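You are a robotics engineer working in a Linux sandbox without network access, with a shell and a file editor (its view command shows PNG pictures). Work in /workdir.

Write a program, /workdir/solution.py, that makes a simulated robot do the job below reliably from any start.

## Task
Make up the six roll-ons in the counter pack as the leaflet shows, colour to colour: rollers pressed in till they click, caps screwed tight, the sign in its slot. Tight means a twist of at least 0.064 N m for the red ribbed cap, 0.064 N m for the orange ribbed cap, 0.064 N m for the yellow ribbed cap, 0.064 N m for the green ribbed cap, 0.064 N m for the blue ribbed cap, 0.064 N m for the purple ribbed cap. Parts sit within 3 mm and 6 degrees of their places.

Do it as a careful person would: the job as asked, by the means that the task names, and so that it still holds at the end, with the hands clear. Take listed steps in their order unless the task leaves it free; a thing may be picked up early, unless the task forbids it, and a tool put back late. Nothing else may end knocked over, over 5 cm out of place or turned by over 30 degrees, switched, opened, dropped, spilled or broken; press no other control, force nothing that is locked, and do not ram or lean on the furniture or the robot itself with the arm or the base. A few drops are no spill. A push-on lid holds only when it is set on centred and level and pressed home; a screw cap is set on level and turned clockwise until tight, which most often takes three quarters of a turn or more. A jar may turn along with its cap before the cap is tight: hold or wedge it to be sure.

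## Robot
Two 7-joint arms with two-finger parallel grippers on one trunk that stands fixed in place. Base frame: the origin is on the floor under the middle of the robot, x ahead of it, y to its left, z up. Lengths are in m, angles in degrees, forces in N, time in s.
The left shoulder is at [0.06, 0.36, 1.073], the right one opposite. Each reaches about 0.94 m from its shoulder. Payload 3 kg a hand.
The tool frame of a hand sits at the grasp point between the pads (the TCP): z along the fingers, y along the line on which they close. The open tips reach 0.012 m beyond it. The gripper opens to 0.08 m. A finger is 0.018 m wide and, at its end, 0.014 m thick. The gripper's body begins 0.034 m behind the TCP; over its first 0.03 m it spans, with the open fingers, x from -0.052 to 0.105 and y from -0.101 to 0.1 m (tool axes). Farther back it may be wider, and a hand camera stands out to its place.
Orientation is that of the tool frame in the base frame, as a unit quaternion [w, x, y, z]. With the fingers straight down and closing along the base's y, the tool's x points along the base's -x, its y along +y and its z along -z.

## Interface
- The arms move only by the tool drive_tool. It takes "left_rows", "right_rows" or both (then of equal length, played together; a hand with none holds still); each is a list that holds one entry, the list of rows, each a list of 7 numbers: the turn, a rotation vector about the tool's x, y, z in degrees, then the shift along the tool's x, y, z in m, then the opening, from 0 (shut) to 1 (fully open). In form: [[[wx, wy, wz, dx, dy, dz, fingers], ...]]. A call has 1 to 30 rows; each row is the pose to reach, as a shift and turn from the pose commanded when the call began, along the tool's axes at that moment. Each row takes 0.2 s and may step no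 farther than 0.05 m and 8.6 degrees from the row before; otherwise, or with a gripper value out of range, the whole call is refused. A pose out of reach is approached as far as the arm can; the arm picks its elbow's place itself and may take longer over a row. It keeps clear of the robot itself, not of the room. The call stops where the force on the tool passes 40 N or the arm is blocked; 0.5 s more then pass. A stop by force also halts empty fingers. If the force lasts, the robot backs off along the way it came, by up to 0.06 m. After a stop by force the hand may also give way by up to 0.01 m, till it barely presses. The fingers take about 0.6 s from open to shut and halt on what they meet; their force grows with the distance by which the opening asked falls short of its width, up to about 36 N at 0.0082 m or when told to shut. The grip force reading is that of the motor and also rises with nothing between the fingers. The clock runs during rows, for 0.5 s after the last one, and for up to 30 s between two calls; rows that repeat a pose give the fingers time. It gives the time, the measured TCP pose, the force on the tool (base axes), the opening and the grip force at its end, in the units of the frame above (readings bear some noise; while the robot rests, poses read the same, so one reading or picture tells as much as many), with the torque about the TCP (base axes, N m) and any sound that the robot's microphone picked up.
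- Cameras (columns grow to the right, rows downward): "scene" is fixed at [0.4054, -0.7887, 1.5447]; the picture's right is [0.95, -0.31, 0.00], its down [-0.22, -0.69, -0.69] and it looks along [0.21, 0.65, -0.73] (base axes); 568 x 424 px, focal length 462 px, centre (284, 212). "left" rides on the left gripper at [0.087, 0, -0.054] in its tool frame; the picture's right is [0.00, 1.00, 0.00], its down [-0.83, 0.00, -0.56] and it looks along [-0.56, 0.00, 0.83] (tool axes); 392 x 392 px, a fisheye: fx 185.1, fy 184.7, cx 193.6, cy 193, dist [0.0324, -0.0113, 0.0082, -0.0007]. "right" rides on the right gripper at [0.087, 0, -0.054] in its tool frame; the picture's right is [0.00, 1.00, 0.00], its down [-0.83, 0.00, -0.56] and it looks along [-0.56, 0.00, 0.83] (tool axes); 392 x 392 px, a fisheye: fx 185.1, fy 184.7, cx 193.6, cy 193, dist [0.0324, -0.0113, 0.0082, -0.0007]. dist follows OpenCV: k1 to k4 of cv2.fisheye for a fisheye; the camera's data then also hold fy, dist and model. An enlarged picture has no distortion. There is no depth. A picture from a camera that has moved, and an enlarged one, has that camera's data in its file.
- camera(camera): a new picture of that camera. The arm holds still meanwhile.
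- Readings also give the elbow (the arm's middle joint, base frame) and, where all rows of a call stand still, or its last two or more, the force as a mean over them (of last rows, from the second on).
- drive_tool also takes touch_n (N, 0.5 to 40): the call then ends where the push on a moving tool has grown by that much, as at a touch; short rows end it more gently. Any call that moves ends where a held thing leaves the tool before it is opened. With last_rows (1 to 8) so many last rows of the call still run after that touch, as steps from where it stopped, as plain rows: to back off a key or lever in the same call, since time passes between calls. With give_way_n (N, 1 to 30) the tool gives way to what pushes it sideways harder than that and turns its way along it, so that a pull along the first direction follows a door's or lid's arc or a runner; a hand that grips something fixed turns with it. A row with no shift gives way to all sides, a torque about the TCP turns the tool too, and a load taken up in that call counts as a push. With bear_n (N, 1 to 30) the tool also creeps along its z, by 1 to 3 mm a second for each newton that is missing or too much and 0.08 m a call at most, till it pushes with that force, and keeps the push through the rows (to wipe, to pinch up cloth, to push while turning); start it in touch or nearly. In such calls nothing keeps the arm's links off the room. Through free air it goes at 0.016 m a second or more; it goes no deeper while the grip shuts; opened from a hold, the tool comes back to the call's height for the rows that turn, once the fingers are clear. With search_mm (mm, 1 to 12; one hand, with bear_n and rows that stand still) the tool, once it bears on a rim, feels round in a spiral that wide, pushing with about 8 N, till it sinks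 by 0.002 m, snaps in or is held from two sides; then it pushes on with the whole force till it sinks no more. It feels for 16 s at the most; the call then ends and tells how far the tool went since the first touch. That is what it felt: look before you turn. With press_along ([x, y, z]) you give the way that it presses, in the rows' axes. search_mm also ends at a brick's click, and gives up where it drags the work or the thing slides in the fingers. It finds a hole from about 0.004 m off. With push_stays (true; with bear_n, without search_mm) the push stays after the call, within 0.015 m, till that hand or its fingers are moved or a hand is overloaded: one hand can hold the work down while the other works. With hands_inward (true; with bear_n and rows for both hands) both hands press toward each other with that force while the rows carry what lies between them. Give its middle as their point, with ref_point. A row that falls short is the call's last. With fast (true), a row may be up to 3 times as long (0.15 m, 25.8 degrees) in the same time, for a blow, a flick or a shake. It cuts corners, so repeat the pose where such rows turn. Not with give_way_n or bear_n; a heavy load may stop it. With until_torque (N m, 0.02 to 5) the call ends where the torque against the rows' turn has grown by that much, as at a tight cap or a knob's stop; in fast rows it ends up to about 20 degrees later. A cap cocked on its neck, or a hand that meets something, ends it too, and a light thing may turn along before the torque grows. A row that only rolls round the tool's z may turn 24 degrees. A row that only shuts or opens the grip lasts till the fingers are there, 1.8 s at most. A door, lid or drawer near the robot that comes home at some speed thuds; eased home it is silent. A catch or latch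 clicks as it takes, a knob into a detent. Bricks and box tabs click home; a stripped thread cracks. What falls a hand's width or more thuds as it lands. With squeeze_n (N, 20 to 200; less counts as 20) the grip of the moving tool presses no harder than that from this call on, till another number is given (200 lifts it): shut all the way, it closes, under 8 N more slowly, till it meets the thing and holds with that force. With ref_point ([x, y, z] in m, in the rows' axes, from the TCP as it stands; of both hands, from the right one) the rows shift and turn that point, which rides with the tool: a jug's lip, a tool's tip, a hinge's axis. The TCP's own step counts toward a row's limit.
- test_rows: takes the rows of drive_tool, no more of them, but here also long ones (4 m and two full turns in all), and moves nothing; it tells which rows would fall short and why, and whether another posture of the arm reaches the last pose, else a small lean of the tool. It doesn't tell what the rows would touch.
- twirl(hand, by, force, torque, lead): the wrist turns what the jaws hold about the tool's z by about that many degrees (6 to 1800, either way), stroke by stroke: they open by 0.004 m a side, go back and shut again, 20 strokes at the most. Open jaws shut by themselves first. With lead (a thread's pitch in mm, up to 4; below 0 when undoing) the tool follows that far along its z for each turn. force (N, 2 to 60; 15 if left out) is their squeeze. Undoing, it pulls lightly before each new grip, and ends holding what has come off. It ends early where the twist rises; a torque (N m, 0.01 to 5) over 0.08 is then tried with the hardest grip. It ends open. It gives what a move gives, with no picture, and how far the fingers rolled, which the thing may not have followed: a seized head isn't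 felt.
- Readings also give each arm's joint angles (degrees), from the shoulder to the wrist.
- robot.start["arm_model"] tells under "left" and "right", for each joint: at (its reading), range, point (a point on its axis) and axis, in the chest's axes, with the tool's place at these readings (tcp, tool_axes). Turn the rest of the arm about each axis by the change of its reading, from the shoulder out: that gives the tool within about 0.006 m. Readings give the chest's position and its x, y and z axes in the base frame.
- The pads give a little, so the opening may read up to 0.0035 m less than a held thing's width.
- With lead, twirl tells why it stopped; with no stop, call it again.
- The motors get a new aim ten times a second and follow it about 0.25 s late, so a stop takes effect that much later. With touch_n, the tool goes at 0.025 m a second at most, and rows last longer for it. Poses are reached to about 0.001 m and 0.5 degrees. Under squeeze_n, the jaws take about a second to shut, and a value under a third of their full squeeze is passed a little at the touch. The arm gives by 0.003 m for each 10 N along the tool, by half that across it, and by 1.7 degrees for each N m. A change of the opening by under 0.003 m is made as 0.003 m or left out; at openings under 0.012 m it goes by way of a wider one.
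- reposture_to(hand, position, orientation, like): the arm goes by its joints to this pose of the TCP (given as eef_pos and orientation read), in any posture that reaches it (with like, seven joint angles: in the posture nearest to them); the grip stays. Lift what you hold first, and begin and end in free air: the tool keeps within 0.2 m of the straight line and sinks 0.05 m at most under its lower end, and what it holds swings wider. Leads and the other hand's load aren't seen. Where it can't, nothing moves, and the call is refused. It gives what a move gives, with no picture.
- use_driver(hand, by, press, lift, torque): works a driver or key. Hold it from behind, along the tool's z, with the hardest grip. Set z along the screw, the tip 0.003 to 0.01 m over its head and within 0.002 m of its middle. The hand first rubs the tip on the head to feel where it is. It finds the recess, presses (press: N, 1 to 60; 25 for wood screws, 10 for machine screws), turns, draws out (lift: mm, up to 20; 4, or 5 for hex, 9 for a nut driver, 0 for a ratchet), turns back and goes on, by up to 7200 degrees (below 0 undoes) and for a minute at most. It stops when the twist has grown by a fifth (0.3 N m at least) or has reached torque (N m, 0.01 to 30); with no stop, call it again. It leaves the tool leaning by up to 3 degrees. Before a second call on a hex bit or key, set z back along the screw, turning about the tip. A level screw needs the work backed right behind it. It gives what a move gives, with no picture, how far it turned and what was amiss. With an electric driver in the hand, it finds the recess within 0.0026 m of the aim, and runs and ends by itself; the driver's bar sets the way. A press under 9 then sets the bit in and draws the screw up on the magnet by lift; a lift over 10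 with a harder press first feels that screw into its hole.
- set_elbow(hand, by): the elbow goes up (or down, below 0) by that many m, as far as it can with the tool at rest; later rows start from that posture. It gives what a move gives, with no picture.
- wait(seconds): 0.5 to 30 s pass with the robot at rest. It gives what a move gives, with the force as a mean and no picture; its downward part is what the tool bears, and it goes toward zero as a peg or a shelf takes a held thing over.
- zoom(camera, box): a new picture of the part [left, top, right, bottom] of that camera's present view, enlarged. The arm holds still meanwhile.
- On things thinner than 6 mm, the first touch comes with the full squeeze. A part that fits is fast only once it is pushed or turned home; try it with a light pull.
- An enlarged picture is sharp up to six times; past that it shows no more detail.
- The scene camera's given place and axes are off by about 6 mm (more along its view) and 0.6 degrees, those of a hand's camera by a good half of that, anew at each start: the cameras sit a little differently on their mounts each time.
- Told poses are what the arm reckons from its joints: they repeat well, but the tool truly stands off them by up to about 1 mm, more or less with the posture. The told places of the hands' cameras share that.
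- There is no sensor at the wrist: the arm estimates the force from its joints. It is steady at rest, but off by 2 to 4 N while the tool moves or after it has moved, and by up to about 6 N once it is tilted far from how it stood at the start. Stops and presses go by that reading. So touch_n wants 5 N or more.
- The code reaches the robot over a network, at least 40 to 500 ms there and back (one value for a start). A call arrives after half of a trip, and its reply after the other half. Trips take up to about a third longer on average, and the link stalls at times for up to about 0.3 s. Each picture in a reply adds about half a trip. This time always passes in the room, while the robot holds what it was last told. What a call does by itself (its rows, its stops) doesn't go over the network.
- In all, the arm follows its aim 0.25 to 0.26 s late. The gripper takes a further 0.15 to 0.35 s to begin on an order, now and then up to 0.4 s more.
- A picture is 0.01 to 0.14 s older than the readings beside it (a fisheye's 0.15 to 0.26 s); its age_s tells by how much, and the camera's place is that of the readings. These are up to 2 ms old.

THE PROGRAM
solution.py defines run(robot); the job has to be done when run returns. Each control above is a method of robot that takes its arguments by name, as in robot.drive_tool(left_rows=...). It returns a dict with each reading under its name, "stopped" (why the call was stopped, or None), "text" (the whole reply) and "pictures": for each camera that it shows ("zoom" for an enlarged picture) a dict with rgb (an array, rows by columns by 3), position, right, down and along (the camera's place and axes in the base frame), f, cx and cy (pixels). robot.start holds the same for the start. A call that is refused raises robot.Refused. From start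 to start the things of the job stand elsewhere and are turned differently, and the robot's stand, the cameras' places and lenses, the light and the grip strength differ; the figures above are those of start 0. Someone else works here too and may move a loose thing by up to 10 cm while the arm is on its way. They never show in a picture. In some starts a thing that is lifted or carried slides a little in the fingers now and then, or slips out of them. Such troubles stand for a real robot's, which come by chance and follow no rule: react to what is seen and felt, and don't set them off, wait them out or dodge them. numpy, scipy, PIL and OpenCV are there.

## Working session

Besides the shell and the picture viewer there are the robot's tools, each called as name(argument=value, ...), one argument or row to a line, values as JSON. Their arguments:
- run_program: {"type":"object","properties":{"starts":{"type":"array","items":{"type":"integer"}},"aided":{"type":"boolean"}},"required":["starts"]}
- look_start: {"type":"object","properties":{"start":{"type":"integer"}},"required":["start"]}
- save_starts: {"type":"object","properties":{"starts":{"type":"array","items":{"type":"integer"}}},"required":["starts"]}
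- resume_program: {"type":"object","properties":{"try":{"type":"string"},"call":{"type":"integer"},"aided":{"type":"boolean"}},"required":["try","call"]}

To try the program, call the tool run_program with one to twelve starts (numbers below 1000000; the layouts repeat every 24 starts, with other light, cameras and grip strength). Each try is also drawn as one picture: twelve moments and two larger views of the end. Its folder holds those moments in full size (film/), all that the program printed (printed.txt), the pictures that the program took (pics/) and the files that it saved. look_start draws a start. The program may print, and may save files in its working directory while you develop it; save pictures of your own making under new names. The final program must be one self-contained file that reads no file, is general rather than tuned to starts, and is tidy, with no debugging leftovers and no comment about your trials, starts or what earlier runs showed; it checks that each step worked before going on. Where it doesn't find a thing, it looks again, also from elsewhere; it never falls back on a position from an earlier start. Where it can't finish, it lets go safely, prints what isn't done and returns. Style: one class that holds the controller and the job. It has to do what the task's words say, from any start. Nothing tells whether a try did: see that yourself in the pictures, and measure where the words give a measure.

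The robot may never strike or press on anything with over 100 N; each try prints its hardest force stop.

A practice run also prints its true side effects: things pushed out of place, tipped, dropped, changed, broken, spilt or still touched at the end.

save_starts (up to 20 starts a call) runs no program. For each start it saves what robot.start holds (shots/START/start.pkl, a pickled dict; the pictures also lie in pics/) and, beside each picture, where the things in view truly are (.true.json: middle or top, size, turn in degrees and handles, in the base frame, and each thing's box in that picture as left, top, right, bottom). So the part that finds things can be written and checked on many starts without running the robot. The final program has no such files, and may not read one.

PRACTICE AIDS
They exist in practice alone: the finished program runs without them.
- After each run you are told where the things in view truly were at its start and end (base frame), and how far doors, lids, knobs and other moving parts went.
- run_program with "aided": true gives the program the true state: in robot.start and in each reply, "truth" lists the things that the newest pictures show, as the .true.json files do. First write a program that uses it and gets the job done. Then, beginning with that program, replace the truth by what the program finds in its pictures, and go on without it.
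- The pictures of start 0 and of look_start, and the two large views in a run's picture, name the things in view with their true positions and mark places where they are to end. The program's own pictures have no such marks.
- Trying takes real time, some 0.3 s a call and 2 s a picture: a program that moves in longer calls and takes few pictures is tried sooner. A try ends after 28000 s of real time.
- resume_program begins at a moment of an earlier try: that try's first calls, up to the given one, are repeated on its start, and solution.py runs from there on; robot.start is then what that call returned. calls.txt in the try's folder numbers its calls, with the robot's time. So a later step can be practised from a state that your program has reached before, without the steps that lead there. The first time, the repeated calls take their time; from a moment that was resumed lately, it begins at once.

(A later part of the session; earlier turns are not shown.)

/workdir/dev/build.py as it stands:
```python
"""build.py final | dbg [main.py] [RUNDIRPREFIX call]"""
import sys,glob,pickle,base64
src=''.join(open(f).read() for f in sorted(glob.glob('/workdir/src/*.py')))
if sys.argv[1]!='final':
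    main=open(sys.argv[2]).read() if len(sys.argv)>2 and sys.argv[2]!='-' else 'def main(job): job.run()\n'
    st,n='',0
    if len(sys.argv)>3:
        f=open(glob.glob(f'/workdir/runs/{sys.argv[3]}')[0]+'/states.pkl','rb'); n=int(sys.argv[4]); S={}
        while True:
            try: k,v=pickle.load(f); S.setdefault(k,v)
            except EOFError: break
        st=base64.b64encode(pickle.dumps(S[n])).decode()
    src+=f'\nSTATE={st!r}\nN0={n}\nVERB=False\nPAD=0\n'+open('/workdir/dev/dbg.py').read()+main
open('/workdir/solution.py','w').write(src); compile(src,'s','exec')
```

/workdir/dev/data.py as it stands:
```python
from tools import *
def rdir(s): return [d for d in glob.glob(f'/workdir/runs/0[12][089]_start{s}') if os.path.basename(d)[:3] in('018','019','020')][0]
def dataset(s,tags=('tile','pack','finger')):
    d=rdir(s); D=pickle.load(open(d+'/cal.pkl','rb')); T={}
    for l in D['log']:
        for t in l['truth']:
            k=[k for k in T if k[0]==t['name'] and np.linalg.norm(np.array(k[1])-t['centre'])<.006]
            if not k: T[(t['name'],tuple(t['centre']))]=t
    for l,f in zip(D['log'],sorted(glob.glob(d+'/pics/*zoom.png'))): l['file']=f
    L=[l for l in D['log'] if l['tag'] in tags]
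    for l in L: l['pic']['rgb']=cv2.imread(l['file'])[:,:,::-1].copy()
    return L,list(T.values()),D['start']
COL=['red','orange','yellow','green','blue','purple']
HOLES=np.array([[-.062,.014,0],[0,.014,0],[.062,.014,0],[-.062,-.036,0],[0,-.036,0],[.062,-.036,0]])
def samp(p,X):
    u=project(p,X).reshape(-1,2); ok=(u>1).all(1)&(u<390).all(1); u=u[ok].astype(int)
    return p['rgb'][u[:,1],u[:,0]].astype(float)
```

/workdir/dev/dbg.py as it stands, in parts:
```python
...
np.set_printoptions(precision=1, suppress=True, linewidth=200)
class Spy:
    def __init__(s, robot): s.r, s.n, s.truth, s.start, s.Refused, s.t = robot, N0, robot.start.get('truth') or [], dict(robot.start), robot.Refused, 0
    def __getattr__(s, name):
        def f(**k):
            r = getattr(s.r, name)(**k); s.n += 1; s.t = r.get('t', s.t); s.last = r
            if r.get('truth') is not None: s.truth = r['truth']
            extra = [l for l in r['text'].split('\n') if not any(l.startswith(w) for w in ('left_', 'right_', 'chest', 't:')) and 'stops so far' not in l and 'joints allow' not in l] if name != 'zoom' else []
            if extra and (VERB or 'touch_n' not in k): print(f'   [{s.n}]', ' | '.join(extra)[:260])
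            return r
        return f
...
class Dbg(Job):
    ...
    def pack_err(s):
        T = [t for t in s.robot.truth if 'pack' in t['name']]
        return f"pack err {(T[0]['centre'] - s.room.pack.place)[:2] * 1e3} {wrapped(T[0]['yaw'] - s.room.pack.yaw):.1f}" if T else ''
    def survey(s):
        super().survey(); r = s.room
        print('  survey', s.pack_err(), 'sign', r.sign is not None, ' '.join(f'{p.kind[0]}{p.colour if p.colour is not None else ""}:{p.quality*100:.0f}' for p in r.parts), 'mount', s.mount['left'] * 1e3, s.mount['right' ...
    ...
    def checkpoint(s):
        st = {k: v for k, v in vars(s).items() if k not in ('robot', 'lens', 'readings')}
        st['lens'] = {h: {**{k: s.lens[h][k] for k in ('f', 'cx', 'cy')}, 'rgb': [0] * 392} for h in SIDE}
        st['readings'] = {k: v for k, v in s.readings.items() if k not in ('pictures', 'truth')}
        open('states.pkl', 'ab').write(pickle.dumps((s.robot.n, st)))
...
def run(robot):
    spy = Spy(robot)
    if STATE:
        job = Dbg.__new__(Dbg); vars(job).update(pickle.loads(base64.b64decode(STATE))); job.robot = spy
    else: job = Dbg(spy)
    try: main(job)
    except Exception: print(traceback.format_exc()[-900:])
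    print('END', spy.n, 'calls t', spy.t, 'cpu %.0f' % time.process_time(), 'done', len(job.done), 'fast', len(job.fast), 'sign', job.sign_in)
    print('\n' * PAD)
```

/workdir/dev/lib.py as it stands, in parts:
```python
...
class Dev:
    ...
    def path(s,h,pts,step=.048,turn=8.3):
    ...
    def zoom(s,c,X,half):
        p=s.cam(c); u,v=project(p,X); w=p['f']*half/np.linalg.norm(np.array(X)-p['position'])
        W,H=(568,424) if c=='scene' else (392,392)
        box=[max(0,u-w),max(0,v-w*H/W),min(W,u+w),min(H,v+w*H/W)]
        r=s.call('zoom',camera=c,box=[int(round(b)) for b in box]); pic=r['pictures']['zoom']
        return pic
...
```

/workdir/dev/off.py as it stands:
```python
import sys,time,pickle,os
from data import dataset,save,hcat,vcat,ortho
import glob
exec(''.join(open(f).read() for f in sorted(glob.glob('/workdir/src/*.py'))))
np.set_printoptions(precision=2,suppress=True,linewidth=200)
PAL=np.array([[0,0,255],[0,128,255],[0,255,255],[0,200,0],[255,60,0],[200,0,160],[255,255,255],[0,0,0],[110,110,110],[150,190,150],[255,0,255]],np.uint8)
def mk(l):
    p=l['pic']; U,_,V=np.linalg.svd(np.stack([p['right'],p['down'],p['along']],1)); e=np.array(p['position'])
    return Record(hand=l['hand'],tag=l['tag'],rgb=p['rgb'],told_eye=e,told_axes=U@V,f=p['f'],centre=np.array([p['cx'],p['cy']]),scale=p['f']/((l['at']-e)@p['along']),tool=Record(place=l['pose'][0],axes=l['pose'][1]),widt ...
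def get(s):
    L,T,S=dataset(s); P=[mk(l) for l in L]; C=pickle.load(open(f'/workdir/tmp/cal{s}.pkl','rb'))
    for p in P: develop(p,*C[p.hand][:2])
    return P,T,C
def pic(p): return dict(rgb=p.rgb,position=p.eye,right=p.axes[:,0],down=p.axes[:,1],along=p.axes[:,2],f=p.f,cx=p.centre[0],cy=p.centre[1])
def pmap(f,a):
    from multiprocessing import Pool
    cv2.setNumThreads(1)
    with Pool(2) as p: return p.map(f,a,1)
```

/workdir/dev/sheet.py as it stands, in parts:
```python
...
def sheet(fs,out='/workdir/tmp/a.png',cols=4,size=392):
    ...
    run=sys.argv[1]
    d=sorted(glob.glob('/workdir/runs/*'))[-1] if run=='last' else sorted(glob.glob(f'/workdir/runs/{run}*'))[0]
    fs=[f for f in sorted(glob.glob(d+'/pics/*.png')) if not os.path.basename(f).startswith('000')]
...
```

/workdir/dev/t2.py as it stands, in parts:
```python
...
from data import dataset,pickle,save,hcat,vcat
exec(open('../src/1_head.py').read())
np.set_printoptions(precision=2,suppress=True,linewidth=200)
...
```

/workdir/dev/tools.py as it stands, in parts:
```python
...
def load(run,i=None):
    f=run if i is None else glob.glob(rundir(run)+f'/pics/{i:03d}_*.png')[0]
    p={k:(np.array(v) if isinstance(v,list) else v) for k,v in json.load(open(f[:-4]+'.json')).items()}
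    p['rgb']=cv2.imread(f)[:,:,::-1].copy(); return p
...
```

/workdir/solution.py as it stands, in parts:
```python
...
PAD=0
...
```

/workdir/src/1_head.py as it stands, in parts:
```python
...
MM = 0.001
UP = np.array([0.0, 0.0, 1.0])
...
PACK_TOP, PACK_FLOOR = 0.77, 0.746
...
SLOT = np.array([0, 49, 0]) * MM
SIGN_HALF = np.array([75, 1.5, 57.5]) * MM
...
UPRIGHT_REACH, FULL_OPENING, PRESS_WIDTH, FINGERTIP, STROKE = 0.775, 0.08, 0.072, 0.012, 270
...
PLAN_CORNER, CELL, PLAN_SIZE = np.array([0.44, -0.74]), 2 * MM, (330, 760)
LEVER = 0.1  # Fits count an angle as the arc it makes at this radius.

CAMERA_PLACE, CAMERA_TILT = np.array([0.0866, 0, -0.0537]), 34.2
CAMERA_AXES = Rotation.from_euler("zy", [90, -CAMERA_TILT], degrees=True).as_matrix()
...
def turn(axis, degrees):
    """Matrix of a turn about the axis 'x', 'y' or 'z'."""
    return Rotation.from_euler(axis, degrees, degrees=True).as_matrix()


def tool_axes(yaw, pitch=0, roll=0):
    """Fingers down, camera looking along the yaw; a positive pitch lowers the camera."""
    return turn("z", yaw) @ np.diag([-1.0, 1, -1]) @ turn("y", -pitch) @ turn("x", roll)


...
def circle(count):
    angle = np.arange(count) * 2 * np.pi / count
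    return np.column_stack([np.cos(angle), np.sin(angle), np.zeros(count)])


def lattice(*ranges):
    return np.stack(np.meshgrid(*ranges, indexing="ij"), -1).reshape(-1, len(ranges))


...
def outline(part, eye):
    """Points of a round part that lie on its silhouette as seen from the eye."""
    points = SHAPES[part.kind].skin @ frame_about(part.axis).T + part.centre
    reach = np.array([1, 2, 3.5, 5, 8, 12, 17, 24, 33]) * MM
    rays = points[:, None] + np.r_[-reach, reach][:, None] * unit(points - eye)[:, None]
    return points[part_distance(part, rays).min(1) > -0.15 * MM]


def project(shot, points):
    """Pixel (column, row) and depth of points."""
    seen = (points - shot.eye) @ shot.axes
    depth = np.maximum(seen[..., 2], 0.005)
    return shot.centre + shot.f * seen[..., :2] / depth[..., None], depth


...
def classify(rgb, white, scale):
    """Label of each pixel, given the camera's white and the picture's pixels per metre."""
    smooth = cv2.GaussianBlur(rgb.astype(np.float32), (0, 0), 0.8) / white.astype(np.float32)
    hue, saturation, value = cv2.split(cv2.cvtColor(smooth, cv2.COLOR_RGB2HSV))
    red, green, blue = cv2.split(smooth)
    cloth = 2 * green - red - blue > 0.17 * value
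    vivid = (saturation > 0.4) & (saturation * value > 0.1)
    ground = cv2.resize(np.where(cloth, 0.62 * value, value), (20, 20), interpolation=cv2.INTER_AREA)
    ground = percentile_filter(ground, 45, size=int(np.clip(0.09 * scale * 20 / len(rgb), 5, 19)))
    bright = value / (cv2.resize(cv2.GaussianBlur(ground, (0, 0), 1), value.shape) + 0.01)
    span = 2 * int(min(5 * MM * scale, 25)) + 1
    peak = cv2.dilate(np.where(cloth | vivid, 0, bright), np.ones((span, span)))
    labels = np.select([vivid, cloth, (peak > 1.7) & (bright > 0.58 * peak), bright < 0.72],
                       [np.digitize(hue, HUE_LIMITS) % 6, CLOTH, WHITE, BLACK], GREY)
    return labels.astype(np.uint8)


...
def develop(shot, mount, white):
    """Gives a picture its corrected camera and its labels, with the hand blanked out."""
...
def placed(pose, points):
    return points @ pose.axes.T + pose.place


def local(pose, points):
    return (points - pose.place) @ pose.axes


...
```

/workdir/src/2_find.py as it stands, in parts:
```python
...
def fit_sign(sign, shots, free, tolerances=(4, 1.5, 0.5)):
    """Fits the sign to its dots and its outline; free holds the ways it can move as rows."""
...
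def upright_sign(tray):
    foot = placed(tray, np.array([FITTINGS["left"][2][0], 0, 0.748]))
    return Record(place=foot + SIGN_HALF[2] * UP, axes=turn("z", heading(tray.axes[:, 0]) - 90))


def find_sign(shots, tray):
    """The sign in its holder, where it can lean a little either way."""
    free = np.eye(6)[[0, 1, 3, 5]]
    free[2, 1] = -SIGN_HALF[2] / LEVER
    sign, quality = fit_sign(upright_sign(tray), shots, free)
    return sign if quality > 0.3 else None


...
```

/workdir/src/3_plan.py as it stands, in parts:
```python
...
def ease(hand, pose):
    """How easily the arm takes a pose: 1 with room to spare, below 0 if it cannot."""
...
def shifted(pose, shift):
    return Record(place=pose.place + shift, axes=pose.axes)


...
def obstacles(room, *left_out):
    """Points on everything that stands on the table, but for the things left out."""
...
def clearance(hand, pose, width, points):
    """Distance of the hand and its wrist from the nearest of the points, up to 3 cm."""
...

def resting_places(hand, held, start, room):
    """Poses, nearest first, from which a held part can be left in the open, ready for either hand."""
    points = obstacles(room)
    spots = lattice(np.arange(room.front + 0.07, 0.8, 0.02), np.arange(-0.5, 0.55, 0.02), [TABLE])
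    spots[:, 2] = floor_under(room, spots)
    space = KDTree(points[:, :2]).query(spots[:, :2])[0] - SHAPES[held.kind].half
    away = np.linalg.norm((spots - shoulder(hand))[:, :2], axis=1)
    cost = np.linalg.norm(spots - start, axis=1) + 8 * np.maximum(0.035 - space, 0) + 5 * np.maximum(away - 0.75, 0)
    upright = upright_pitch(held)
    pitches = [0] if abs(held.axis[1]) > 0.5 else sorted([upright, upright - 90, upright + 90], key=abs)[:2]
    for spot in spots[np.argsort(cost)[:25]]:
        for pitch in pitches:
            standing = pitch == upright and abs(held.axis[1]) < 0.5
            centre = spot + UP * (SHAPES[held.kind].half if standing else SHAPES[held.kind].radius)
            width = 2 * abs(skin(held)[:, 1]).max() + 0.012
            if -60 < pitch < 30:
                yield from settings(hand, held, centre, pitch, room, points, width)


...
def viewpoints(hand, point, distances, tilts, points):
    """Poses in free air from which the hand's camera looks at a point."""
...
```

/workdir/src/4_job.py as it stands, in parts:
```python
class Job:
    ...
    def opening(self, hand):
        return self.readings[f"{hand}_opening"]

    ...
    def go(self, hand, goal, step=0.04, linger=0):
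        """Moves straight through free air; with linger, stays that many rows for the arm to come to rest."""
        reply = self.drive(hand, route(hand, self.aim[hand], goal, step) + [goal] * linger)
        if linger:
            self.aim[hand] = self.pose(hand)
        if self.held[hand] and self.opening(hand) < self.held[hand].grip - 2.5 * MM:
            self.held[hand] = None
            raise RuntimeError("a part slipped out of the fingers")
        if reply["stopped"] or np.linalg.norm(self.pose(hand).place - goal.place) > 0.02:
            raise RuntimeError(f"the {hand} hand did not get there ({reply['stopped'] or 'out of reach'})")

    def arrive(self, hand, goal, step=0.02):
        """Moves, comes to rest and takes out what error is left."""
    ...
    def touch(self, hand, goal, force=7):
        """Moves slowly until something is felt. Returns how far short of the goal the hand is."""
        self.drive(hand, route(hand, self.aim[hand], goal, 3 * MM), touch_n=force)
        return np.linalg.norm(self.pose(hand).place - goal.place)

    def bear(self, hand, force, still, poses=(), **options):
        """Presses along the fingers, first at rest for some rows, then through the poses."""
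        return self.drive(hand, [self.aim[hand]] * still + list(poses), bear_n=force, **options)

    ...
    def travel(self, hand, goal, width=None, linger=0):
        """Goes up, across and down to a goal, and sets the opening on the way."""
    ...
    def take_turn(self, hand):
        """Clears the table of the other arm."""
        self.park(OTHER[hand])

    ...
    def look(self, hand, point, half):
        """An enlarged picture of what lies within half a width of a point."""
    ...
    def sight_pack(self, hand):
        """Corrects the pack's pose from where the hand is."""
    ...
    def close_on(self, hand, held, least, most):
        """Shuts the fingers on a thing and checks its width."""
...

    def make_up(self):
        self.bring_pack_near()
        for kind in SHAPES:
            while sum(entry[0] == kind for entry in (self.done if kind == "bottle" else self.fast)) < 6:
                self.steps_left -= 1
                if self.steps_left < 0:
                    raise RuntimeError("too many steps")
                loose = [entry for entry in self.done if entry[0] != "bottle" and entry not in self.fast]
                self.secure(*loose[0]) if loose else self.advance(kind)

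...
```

run_program(
  starts=[4],
  aided=true,
)

```text
start 4: the program ran to its end; ended at 583 s after 249 calls; force stops 0; side effects: none; picture: runs/024_start4/film.png
truly, at the start (base frame, m): counter pack middle [0.79, 0.04, 0.755], turned 71.0 degrees; red slim bottle middle [0.768, 0.399, 0.778], turned 54.0 degrees; orange slim bottle middle [0.64, 0.255, 0.778], turned -142.0 degrees; yellow slim bottle middle [0.807, 0.271, 0.778], turned 71.0 degrees; green slim bottle middle [0.657, 0.553, 0.75], turned -174.0 degrees; blue slim bottle middle [0.62, 0.377, 0.778], turned 84.0 degrees; purple slim bottle middle [0.544, 0.336, 0.772], turned 176.0 degrees; black sign middle [0.813, 0.376, 0.805], turned -88.0 degrees; roller plug middle [0.607, -0.11, 0.753], turned 28.0 degrees; red ribbed cap middle [0.861, -0.142, 0.75], turned -15.0 degrees; roller plug middle [0.731, -0.268, 0.753], turned -2.0 degrees; orange ribbed cap middle [0.651, -0.336, 0.757], turned 52.0 degrees; roller plug middle [0.654, -0.168, 0.753], turned -17.0 degrees; yellow ribbed cap middle [0.762, -0.186, 0.757], turned -67.0 degrees; roller plug middle [0.543, -0.266, 0.747], turned 174.0 degrees; green ribbed cap middle [0.596, -0.163, 0.757], turned -117.0 degrees
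truly, at the end (base frame, m): counter pack middle [0.645, 0.032, 0.755], turned 70.0 degrees; red slim bottle middle [0.611, -0.021, 0.778], turned -136.0 degrees; orange slim bottle middle [0.631, 0.037, 0.778], turned 68.0 degrees; yellow slim bottle middle [0.652, 0.095, 0.778], turned -149.0 degrees; green slim bottle middle [0.658, -0.039, 0.778], turned -180.0 degrees; blue slim bottle middle [0.679, 0.02, 0.778], turned -66.0 degrees; purple slim bottle middle [0.7, 0.078, 0.778], turned 57.0 degrees; black sign middle [0.813, 0.376, 0.805], turned -88.0 degrees; roller plug middle [0.607, -0.11, 0.753], turned 28.0 degrees; red ribbed cap middle [0.861, -0.142, 0.75], turned -15.0 degrees; roller plug middle [0.731, -0.268, 0.753], turned -2.0 degrees; orange ribbed cap middle [0.651, -0.336, 0.757], turned 52.0 degrees; roller plug middle [0.654, -0.168, 0.753], turned -17.0 degrees; yellow ribbed cap middle [0.762, -0.186, 0.757], turned -67.0 degrees; roller plug middle [0.543, -0.266, 0.747], turned 174.0 degrees; green ribbed cap middle [0.596, -0.163, 0.757], turned -117.0 degrees
bottle [ 0.7  0.3 -0. ] tilt 1 (est 0)
  touch [140] short 5.1 z 792.0 F[0.1 0.9 0.4]
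*[142 t309 c30] advance bottle
  INSP bottle q0.87 vote 1.00 err [0.4 0.1 0. ] tilt 0 (est 0)
[147 t324 c31] pick left direct m1.0 bottle1 [639.6 254.9 778. ] yaw55 lean0
  touch [153] short 0.7 z 792.2 F[0.7 0.6 0.6]
  grip 19.0 F[-1.6 -0.3 -0.2]
*[155 t341 c31] put_in left 1
  sight pack err [0.4 0.3] -0.2 moved [ 0.1 -0.1] -0.1 HELD bottle [ 0.4 -0.7  0.7] tilt 1 (est 0)
  touch [161] short 5.7 z 792.7 F[ 1.2 -0.9  1.5]
*[163 t362 c32] advance bottle
  INSP bottle q0.74 vote 1.00 err [-0.3  0.1  0.1] tilt 90 (est 90)
[168 t376 c33] pick left hand over m0.8 bottle3 [657.3 552.9 749.9] yaw124 lean0
  touch [175] short 0.5 z 753.9 F[0.5 1.5 1.9]
  grip 18.6 F[-0.1  0.5  0.8]
*[177 t393 c33] hand_over left
  touch [188] short 0.6 z 845.2 F[-3.  -1.5 -1.2]
  grip 19.4 F[-0.7 -1.2 -0.9]
*[194 t436 c33] put_in right 3
  sight pack err [-1.2 -0.6] -0.3 moved [1.6 0.9] 0.0 HELD bottle [-0.9  0.  -1.1] tilt 0 (est 0)
  touch [200] short 27.2 z 814.2 F[-2.  -0.7  0.2]
   [201] the right tool went since the first touch: [-0.0011, 0.0002, -0.0229] | stopped in row 2 (right hand): it sank and bears again, or is held from two sides; the commanded pose is now the measured one
  bear [201] 10 search at [657.3 -39.2 790.9] F[-2.8 -0.5 -0.5] op 19.4
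  touch [202] short 3.9 z 790.9 F[-2.3 -0.5 -0.2]
*[204 t460 c33] advance bottle
  INSP bottle q0.78 vote 1.00 err [0.6 0.1 0. ] tilt 0 (est 0)
[210 t476 c35] pick left direct m0.3 bottle0 [767.4 398.9 778. ] yaw-138 lean0
  touch [214] short 0.5 z 792.2 F[0.1 0.1 1.2]
  grip 19.0 F[ 0.1 -0.1  1.8]
*[216 t489 c35] put_in left 0
  sight pack err [ 0.5 -0.5] -0.3 moved [-0.7 -0.1] 0.1 HELD bottle [-0.5  0.5  0.7] tilt 1 (est 0)
  touch [222] short 27.9 z 814.9 F[ 0.5  0.1 -0.2]
   [223] the left tool went since the first touch: [0.0002, 0.0003, 0.0]
  bear [223] 10 search at [610.8 -22.7 792.2] F[ 0.2 -1.5  4.5] op 19.0
  touch [224] short 5.3 z 792.3 F[ 0.  -0.8 -0.2]
*[226 t530 c36] advance bottle
  INSP bottle q0.87 vote 1.00 err [0.7 0.3 0. ] tilt 0 (est 0)
[231 t541 c37] pick left direct m0.2 bottle2 [806.3 270.7 778. ] yaw-98 lean12
  touch [238] short 0.5 z 791.7 F[ 1.3  1.7 -0.5]
  grip 19.4 F[ 1.1  1.7 -0.6]
*[240 t560 c38] put_in left 2
  sight pack err [0.8 0.5] -0.5 moved [ 0.7 -0. ] -0.8 HELD bottle [ 0.1  0.8 -0.6] tilt 1 (est 0)
  touch [247] short 4.7 z 791.7 F[0.5 1.4 2. ]
END 249 calls t 582.4 cpu 38 done 6 fast 0 sign False
```

```bash
cd /workdir; head -32 runs/024_start4/printed.txt | cut -c1-260; cat > dev/m2.py <<'E'
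def main(job):
    job.make_up()
E
python3 dev/build.py dbg dev/m2.py 024_start4 226
```

```text
[0 t0 c0] survey
  survey pack err [ 0.1 -0.2] -0.1 sign True b1:88 b2:85 b4:83 b0:78 b5:68 c5:86 c2:85 c1:84 p:80 c3:80 c0:77 p:75 c4:73 b3:53 p:61 p:59 p:59 p:52 mount [-4.6 -1.7 -2.  -0.1 -0.2 -0.2] [-1.1 -1.2  5.  -0.6  0.2  0.1]
*[94 t168 c27] bring_pack_near
  touch [97] short 5.9 z 781.9 F[1.5 0.  1.3]
  bear [98] 14  at [608.6  41.5 781.9] F[ 3.7  0.7 14.1] op 71.8
  sight pack err [0.5 0.4] -0.1 moved [-0.2  0.2] 0.4
*[102 t209 c27] advance bottle
  INSP bottle q0.66 vote 1.00 err [-0.5 -0.2  0. ] tilt 0 (est 0)
[106 t222 c28] pick left direct m1.0 bottle5 [544.5 336.2 772. ] yaw48 lean0
  touch [112] short 0.9 z 785.4 F[ 1.1 -0.2  0.1]
  grip 19.0 F[ 1.1 -0.2  0.2]
*[114 t240 c28] put_in left 5
  sight pack err [0.5 0.3] -0.1 moved [-0.   0.1] 0.0 HELD bottle [1.7 0.3 0. ] tilt 1 (est 0)
  touch [120] short 4.7 z 791.7 F[-1.1  0.4  1.1]
*[122 t260 c29] advance bottle
  INSP bottle q0.89 vote 1.00 err [-0.2 -0.2  0. ] tilt 0 (est 0)
[127 t274 c30] pick left direct m1.0 bottle4 [620.2 377.2 778. ] yaw43 lean0
  touch [133] short 0.4 z 791.8 F[1.4 1.3 1.6]
  grip 19.0 F[1.4 1.1 1.5]
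*[135 t291 c30] put_in left 4
  sight pack err [0.5 0.1] -0.3 moved [0.1 0.1] 0.2 HELD bottle [ 0.7  0.3 -0. ] tilt 1 (est 0)
  touch [140] short 5.1 z 792.0 F[0.1 0.9 0.4]
*[142 t309 c30] advance bottle
  INSP bottle q0.87 vote 1.00 err [0.4 0.1 0. ] tilt 0 (est 0)
[147 t324 c31] pick left direct m1.0 bottle1 [639.6 254.9 778. ] yaw55 lean0
  touch [153] short 0.7 z 792.2 F[0.7 0.6 0.6]
  grip 19.0 F[-1.6 -0.3 -0.2]
*[155 t341 c31] put_in left 1
  sight pack err [0.4 0.3] -0.2 moved [ 0.1 -0.1] -0.1 HELD bottle [ 0.4 -0.7  0.7] tilt 1 (est 0)
  touch [161] short 5.7 z 792.7 F[ 1.2 -0.9  1.5]
*[163 t362 c32] advance bottle
  INSP bottle q0.74 vote 1.00 err [-0.3  0.1  0.1] tilt 90 (est 90)
```

resume_program(
  try="024_start4",
  call=226,
  aided=true,
)

```text
start 4: the program ran to its end; ended at 921 s after 163 calls; force stops 0; side effects: none; picture: runs/025_start4/film.png
truly, at the start (base frame, m): counter pack middle [0.79, 0.04, 0.755], turned 71.0 degrees; red slim bottle middle [0.768, 0.399, 0.778], turned 54.0 degrees; orange slim bottle middle [0.64, 0.255, 0.778], turned -142.0 degrees; yellow slim bottle middle [0.807, 0.271, 0.778], turned 71.0 degrees; green slim bottle middle [0.657, 0.553, 0.75], turned -174.0 degrees; blue slim bottle middle [0.62, 0.377, 0.778], turned 84.0 degrees; purple slim bottle middle [0.544, 0.336, 0.772], turned 176.0 degrees; black sign middle [0.813, 0.376, 0.805], turned -88.0 degrees; roller plug middle [0.607, -0.11, 0.753], turned 28.0 degrees; red ribbed cap middle [0.861, -0.142, 0.75], turned -15.0 degrees; roller plug middle [0.731, -0.268, 0.753], turned -2.0 degrees; orange ribbed cap middle [0.651, -0.336, 0.757], turned 52.0 degrees; roller plug middle [0.654, -0.168, 0.753], turned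 -17.0 degrees; yellow ribbed cap middle [0.762, -0.186, 0.757], turned -67.0 degrees; roller plug middle [0.543, -0.266, 0.747], turned 174.0 degrees; green ribbed cap middle [0.596, -0.163, 0.757], turned -117.0 degrees
truly, at the end (base frame, m): counter pack middle [0.645, 0.032, 0.755], turned 71.0 degrees; red slim bottle middle [0.611, -0.022, 0.778], turned -136.0 degrees; orange slim bottle middle [0.632, 0.037, 0.778], turned 68.0 degrees; yellow slim bottle middle [0.652, 0.095, 0.778], turned -149.0 degrees; green slim bottle middle [0.658, -0.039, 0.778], turned 179.0 degrees; blue slim bottle middle [0.678, 0.02, 0.778], turned -66.0 degrees; purple slim bottle middle [0.7, 0.078, 0.778], turned 57.0 degrees; black sign middle [0.813, 0.376, 0.805], turned -88.0 degrees; roller plug middle [0.607, -0.11, 0.753], turned 28.0 degrees; red ribbed cap middle [0.861, -0.142, 0.75], turned -15.0 degrees; roller plug middle [0.731, -0.268, 0.753], turned -2.0 degrees; orange ribbed cap middle [0.651, -0.336, 0.757], turned 52.0 degrees; roller plug middle [0.654, -0.168, 0.753], turned -17.0 degrees; yellow ribbed cap middle [0.762, -0.186, 0.757], turned -67.0 degrees; roller plug middle [0.611, -0.022, 0.813], turned 4.0 degrees; green ribbed cap middle [0.596, -0.163, 0.757], turned -117.0 degrees
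t 8.4 z 827.9 F[-2.1 -0.9 -1.4]
*[288 t674 c5] secure plug 3
  touch [293] short 8.3 z 837.3 F[-2.7  0.   1.2]
   [294] heard: snap
  bear [294] 25  at [660.9 -36.4 835.9] F[-4.3 -0.5 24.2] op 0.0
*[295 t688 c5] advance plug
  INSP plug q0.87 vote 1.00 err [ 0.8 -0.5 -0.2] tilt 90 (est 90)
[299 t699 c7] pick right hand over m1.0 plugNone [ 542.2 -265.5  747.2] yaw-61 lean0
  touch [306] short 0.4 z 753.7 F[-2.4 -0.9  0.3]
  grip 8.4 F[-2.3 -0.5 -0.1]
*[308 t717 c7] hand_over right
  touch [318] short 0.6 z 842.1 F[-1.  -1.7 -1.7]
  grip 12.5 F[-2.  -1.6 -2.2]
*[324 t758 c7] put_in left 0
  sight pack err [ 0.3 -0. ] -0.5 moved [-0.6 -0.6] 0.1 HELD plug [ 0.3  0.6 -0.2] tilt 1 (est 0)
  touch [330] short 5.0 z 824.5 F[-0.3  0.8  1.8]
*[332 t777 c7] secure plug 0
  touch [337] short 7.6 z 836.6 F[-0.4  0.5 -0.8]
   [338] heard: snap
  bear [338] 25  at [613.6 -23.6 834.9] F[-2.8  2.1 24.8] op 0.0
*[339 t792 c7] advance plug
  INSP plug q0.78 vote 1.00 err None no truth
[345 t809 c9] pick right hand over m0.5 plugNone [ 803.5 -338.   753.2] yaw-134 lean0
  touch [351] short 0.7 z 760.5 F[-1.8 -0.1  1. ]
  grip 8.4 F[-2.  -0.7  0.6]
*[353 t825 c9] hand_over right
  touch [362] short 0.7 z 870.4 F[ 0.4 -2.  -2.7]
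  grip 12.9 F[-1.8 -1.7 -2.7]
*[368 t865 c9] put_in left 4
  sight pack err [1.  0.3] 0.5 moved [-0.7 -0.3] 0.0 HELD plug None no truth
  touch [374] short 4.7 z 823.9 F[1.1 0.6 6.1]
*[376 t885 c9] secure plug 4
  touch [381] short 7.6 z 836.6 F[1.7 0.8 0.6]
   [382] heard: snap
  bear [382] 25  at [681.   17.5 834.9] F[-3.6  1.8 25.4] op 0.0
*[383 t899 c9] advance plug
Traceback (most recent call last):
  File "solution.py", line 1533, in run
    try: main(job)
         ~~~~^^^^^
  File "solution.py", line 1538, in main
    job.make_up()
    ~~~~~~~~~~~^^
  File "solution.py", line 1438, in make_up
    self.secure(*loose[0]) if loose else self.advance(kind)
                                         ~~~~~~~~~~~~^^^^^^
  File "solution.py", line 1523, in f
    try: return inner(s, *a, **k)
                ~~~~~^^^^^^^^^^^^
  File "solution.py", line 1420, in advance
    part = self.inspect(grasp)
  File "solution.py", line 1506, in inspect
    p = super().inspect(g); print(f'  INSP {p.kind} q{p.quality:.2f} vote {p.vote:.2f} err', *s.err(p)); return p
  File "solution.py", line 1187, in inspect
    raise RuntimeError(f"the {part.kind} is not where it was")
RuntimeError: the plug is not where it was

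END 389 calls t 919.8 cpu 14 done 9 fast 3 sign False
```

```bash
cd /workdir; ls runs/025_start4/pics | tail -6; python3 - <<'E'
import glob,sys
sys.path.insert(0,'dev')
from sheet import sheet
sheet(sorted(glob.glob('/workdir/runs/025_start4/pics/*.png'))[-2:],cols=2,size=300)
E
cat > dev/rep.py <<'E'
"""offline replay helpers: state(run,call), shots(run,ids)"""
from off import *
import json
def rd(run): return glob.glob(f'/workdir/runs/{run}*')[0]
def states(run):
    f=open(rd(run)+'/states.pkl','rb'); S={}
    while True:
        try: k,v=pickle.load(f); S.setdefault(k,v)
        except EOFError: return S
def shots(run,calls=None,st=None):
    f=open(rd(run)+'/shots.pkl','rb'); L=[]; files=sorted(glob.glob(rd(run)+'/pics/*zoom.png'))
    while True:
        try: L.append(pickle.load(f))
        except EOFError: break
    out=[]
    for (n,d,m,w,T),fn in zip(L,files[-len(L):]):
        if calls is None or n in calls:
            p=Record(**d); p.rgb=cv2.imread(fn)[:,:,::-1].copy(); p.n=n; p.truth=T
            develop(p,*((m,w) if st is None else (st['mount'][p.hand],st['white'][p.hand]))); out.append(p)
    return out
def show(P,parts=(),size=300,labels=True,cols=4):
    ims=[]
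    for p in P:
        a=p.rgb[:,:,::-1].copy()
        for q in parts:
            for u in project(p,outline(q,p.eye) if hasattr(q,'kind') else q)[0]: cv2.circle(a,tuple(map(int,u)),1,(255,0,255),-1)
        cv2.putText(a,str(p.n),(2,14),0,.5,(255,255,0)); ims.append(a)
        if labels: ims.append(PAL[p.labels])
    from sheet import sheet; sheet(ims,cols=min(cols,len(ims)),size=size)
E
python3 - <<'E'
s=open('/workdir/dev/dbg.py').read()
s=s.replace("class Spy:","""_print = print; LOG = open('log.txt', 'w')
def print(*a, **k):
    _print(*a, file=LOG, flush=True)
    if str(a[0] if a else '').startswith(('Setback', 'END', 'Trace', 'Not', '!')): _print(*a)
class Spy:""").replace("    def survey(s):","""    def look(s, hand, point, half):
        p = super().look(hand, point, half)
        open('shots.pkl', 'ab').write(pickle.dumps((s.robot.n, {k: v for k, v in vars(p).items() if k not in ('rgb', 'labels', 'gaps')}, s.mount[hand], s.white[hand], s.robot.truth))); return p
    def survey(s):""").replace("    print('\\n' * PAD)\n","").replace("traceback.format_exc()[-900:]","'Trace', traceback.format_exc()[-420:]")
open('/workdir/dev/dbg.py','w').write(s)
E
```

```text
419_zoom.json
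419_zoom.png
437_zoom.json
437_zoom.png
439_zoom.json
439_zoom.png
```

View /workdir/tmp/a.png

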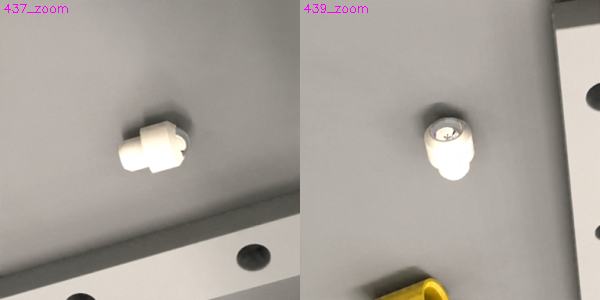

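```bash
cd /workdir; python3 - <<'E'
s=open('src/1_head.py').read()
s=s.replace('''    span = 2 * int(min(5 * MM * scale, 25)) + 1
    peak = cv2.dilate(np.where(cloth | vivid, 0, bright), np.ones((span, span)))
    labels = np.select([vivid, cloth, (peak > 1.7) & (bright > 0.58 * peak), bright < 0.72],
''','''    window = np.ones((2 * int(min(5 * MM * scale, 25)) + 1,) * 2)
    peak = cv2.dilate(np.where(cloth | vivid, 0, bright), window)
    glaring = cv2.dilate(cv2.blur(rgb.max(2), (3, 3)), window) > 235
    pale = (peak > np.where(glaring, 1.25, 1.6)) & (bright > np.maximum(0.58 * peak, 0.7 + 0.3 * peak))
    labels = np.select([vivid, cloth, pale, bright < 0.72],
''')
open('src/1_head.py','w').write(s)
s=open('src/4_job.py').read()
s=s.replace('''    def make_up(self):''','''    def take_sign(self):
        room = self.room
        self.take_turn("left")
        views = [view for view in viewpoints("left", room.sign.place, (0.3,), (45, 60), obstacles(room))
                 if abs(view.back @ room.sign.axes[:, 1]) > 0.5]
        shots = []
        for view in max(permutations(views, 2), key=lambda pair: abs((pair[0].back - pair[1].back) @ room.sign.axes[:, 0])):
            self.travel("left", view.pose, FULL_OPENING, linger=8)
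            shots.append(self.look("left", room.sign.place, 0.1))
        room.sign, quality = fit_sign(room.sign, shots, SIGN_PLAY)
        if quality < 0.5:
            raise RuntimeError("the sign is not where it was")
        grasp = sign_grasp(room)
        self.travel("left", shifted(grasp.pose, -0.04 * grasp.pose.axes[:, 2]), 0.016)
        self.arrive("left", shifted(grasp.pose, -0.035 * grasp.pose.axes[:, 2]))
        if self.touch("left", grasp.pose) > 4 * MM:
            raise RuntimeError("the fingers met the sign's edge")
        self.close_on("left", grasp.held, 0.7, 5)
        self.go("left", shifted(grasp.pose, -0.03 * grasp.pose.axes[:, 2]), 5 * MM)
        room.sign = None

    def slot_sign(self):
        held = self.held["left"]
        self.travel("left", shifted(sign_setting(held, self.room.pack), 0.075 * UP), linger=8)
        self.sight_pack("left")

    def make_up(self):''')
s=s.replace("self.held[hand].grip - 2.5 * MM","min(self.held[hand].grip - 2.5 * MM, 0.9 * self.held[hand].grip)")
s=s.replace("min(self.held[hand].grip - 2.5 * MM, 0.9 * self.held[hand].grip)","max(self.held[hand].grip - 2.5 * MM, self.held[hand].grip / 2)")
open('src/4_job.py','w').write(s)
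s=open('src/2_find.py').read()
s=s.replace('''    free = np.eye(6)[[0, 1, 3, 5]]
    free[2, 1] = -SIGN_HALF[2] / LEVER
    sign, quality = fit_sign(upright_sign(tray), shots, free)''','''    sign, quality = fit_sign(upright_sign(tray), shots, SIGN_PLAY)''')
open('src/2_find.py','w').write(s)
s=open('src/1_head.py').read()
s=s.replace('''LEVER = 0.1  # Fits count an angle as the arc it makes at this radius.
''','''LEVER = 0.1  # Fits count an angle as the arc it makes at this radius.
SIGN_PLAY = np.array([[1, 0, 0, 0, 0, 0], [0, 1, 0, 0, 0, 0], [0, 0, 0, 0, 0, 1], [0, -SIGN_HALF[2] / LEVER, 0, 1, 0, 0]])
''')
open('src/1_head.py','w').write(s)
s=open('src/3_plan.py').read()
s=s.replace('''def resting_places(''','''def sign_setting(held, pack, shift=(0, 0, 0), slant=0, pivot=(0, 0, 0)):
    """The hand's pose with the sign in its slot, slanted in its plane about a pivot and shifted, both from the slot's mouth."""
    tilt = turn("y", slant)
    middle = SLOT + shift + pivot + tilt @ ((SIGN_HALF[2] + PACK_FLOOR - PACK_TOP) * UP - pivot)
    axes = pack.axes @ tilt @ held.axes.T
    return Record(place=placed(pack, middle) - axes @ held.place, axes=axes)


def sign_grasp(room):
    """The left hand's best hold on the top of the sign, from which it also reaches the slot."""
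    options, points = [], obstacles(room, room.sign)
    for yaw, along, back_to_front in lattice((0, 180), (0, -0.025, 0.025), (0, 180)):
        pose = Record(place=placed(room.sign, np.array([along, 0, SIGN_HALF[2] - 0.014])), axes=room.sign.axes @ tool_axes(yaw))
        held = Record(kind="sign", colour=None, place=local(pose, room.sign.place),
                      axes=pose.axes.T @ room.sign.axes @ turn("z", back_to_front))
        merit = min(ease("left", pose), ease("left", sign_setting(held, room.pack)))
        if merit > 0.15 and clearance("left", pose, 0.016, points) > 4 * MM:
            options.append(Record(pose=pose, held=held, merit=merit - 30 * abs(along) - back_to_front / 60))
    return max(options, key=lambda option: option.merit, default=None)


def resting_places(''')
open('src/3_plan.py','w').write(s)
E
cat > dev/m3.py <<'E'
def main(job):
    job.take_sign(); job.slot_sign(); job.checkpoint(); print('!cp',job.robot.n)
    h='left'; held=job.held[h]; pack=job.room.pack
    def rep():
        job.look(h,placed(pack,SLOT),.1)
        T=[t for t in job.robot.truth if 'sign' in t['name']][0]; p=job.pose(h)
        print('! sign err',(T['centre']-placed(p,held.place))@pack.axes*1e3,T['yaw'],T['tilt'],job.pack_err(),'op',job.opening(h))
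    job.arrive(h,sign_setting(held,pack,(0,0,.029))); rep()
    job.look(h,placed(job.pose(h),np.array([.07,0,.1])),.02)
    d=job.touch(h,sign_setting(held,pack,(0,0,-.003))); print('! short',d); rep()
    if d>.01:
        job.bear(h,10,2,search_mm=3); print('!',job.robot.last['text'][-420:]); rep()
E
python3 dev/build.py dbg dev/m3.py 024_start4 102
```

```text
(no output)
```

resume_program(
  try="024_start4",
  call=102,
  aided=true,
)

```text
start 4: the program ran to its end; ended at 265 s after 22 calls; force stops 0; side effects: ro sign is still touched; picture: runs/026_start4/film.png
truly, at the start (base frame, m): counter pack middle [0.79, 0.04, 0.755], turned 71.0 degrees; red slim bottle middle [0.768, 0.399, 0.778], turned 54.0 degrees; orange slim bottle middle [0.64, 0.255, 0.778], turned -142.0 degrees; yellow slim bottle middle [0.807, 0.271, 0.778], turned 71.0 degrees; green slim bottle middle [0.657, 0.553, 0.75], turned -174.0 degrees; blue slim bottle middle [0.62, 0.377, 0.778], turned 84.0 degrees; purple slim bottle middle [0.544, 0.336, 0.772], turned 176.0 degrees; black sign middle [0.813, 0.376, 0.805], turned -88.0 degrees; roller plug middle [0.607, -0.11, 0.753], turned 28.0 degrees; red ribbed cap middle [0.861, -0.142, 0.75], turned -15.0 degrees; roller plug middle [0.731, -0.268, 0.753], turned -2.0 degrees; orange ribbed cap middle [0.651, -0.336, 0.757], turned 52.0 degrees; roller plug middle [0.654, -0.168, 0.753], turned -17.0 degrees; yellow ribbed cap middle [0.762, -0.186, 0.757], turned -67.0 degrees; roller plug middle [0.543, -0.266, 0.747], turned 174.0 degrees; green ribbed cap middle [0.596, -0.163, 0.757], turned -117.0 degrees
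truly, at the end (base frame, m): counter pack middle [0.643, 0.031, 0.755], turned 71.0 degrees; red slim bottle middle [0.768, 0.399, 0.778], turned 54.0 degrees; orange slim bottle middle [0.64, 0.255, 0.778], turned -142.0 degrees; yellow slim bottle middle [0.807, 0.271, 0.778], turned 71.0 degrees; green slim bottle middle [0.657, 0.553, 0.75], turned -174.0 degrees; blue slim bottle middle [0.62, 0.377, 0.778], turned 84.0 degrees; purple slim bottle middle [0.544, 0.336, 0.772], turned 176.0 degrees; black sign middle [0.597, 0.047, 0.808], turned 71.0 degrees; roller plug middle [0.607, -0.11, 0.753], turned 28.0 degrees; red ribbed cap middle [0.861, -0.142, 0.75], turned -15.0 degrees; roller plug middle [0.731, -0.268, 0.753], turned -2.0 degrees; orange ribbed cap middle [0.651, -0.336, 0.757], turned 52.0 degrees; roller plug middle [0.654, -0.168, 0.753], turned -17.0 degrees; yellow ribbed cap middle [0.762, -0.186, 0.757], turned -67.0 degrees; roller plug middle [0.543, -0.266, 0.747], turned 174.0 degrees; green ribbed cap middle [0.596, -0.163, 0.757], turned -117.0 degrees
!cp 117
! sign err [ 0.1 -0.2  0.5] 71.0 0 pack err [0.2 0.3] -0.1 op 0.0027
! short 0.006921254728615339
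! sign err [ 0.3 -0.   0.6] 71.0 0 pack err [0.2 0.3] -0.1 op 0.0027
END 124 calls t 264.2 cpu 2 done 0 fast 0 sign False
```

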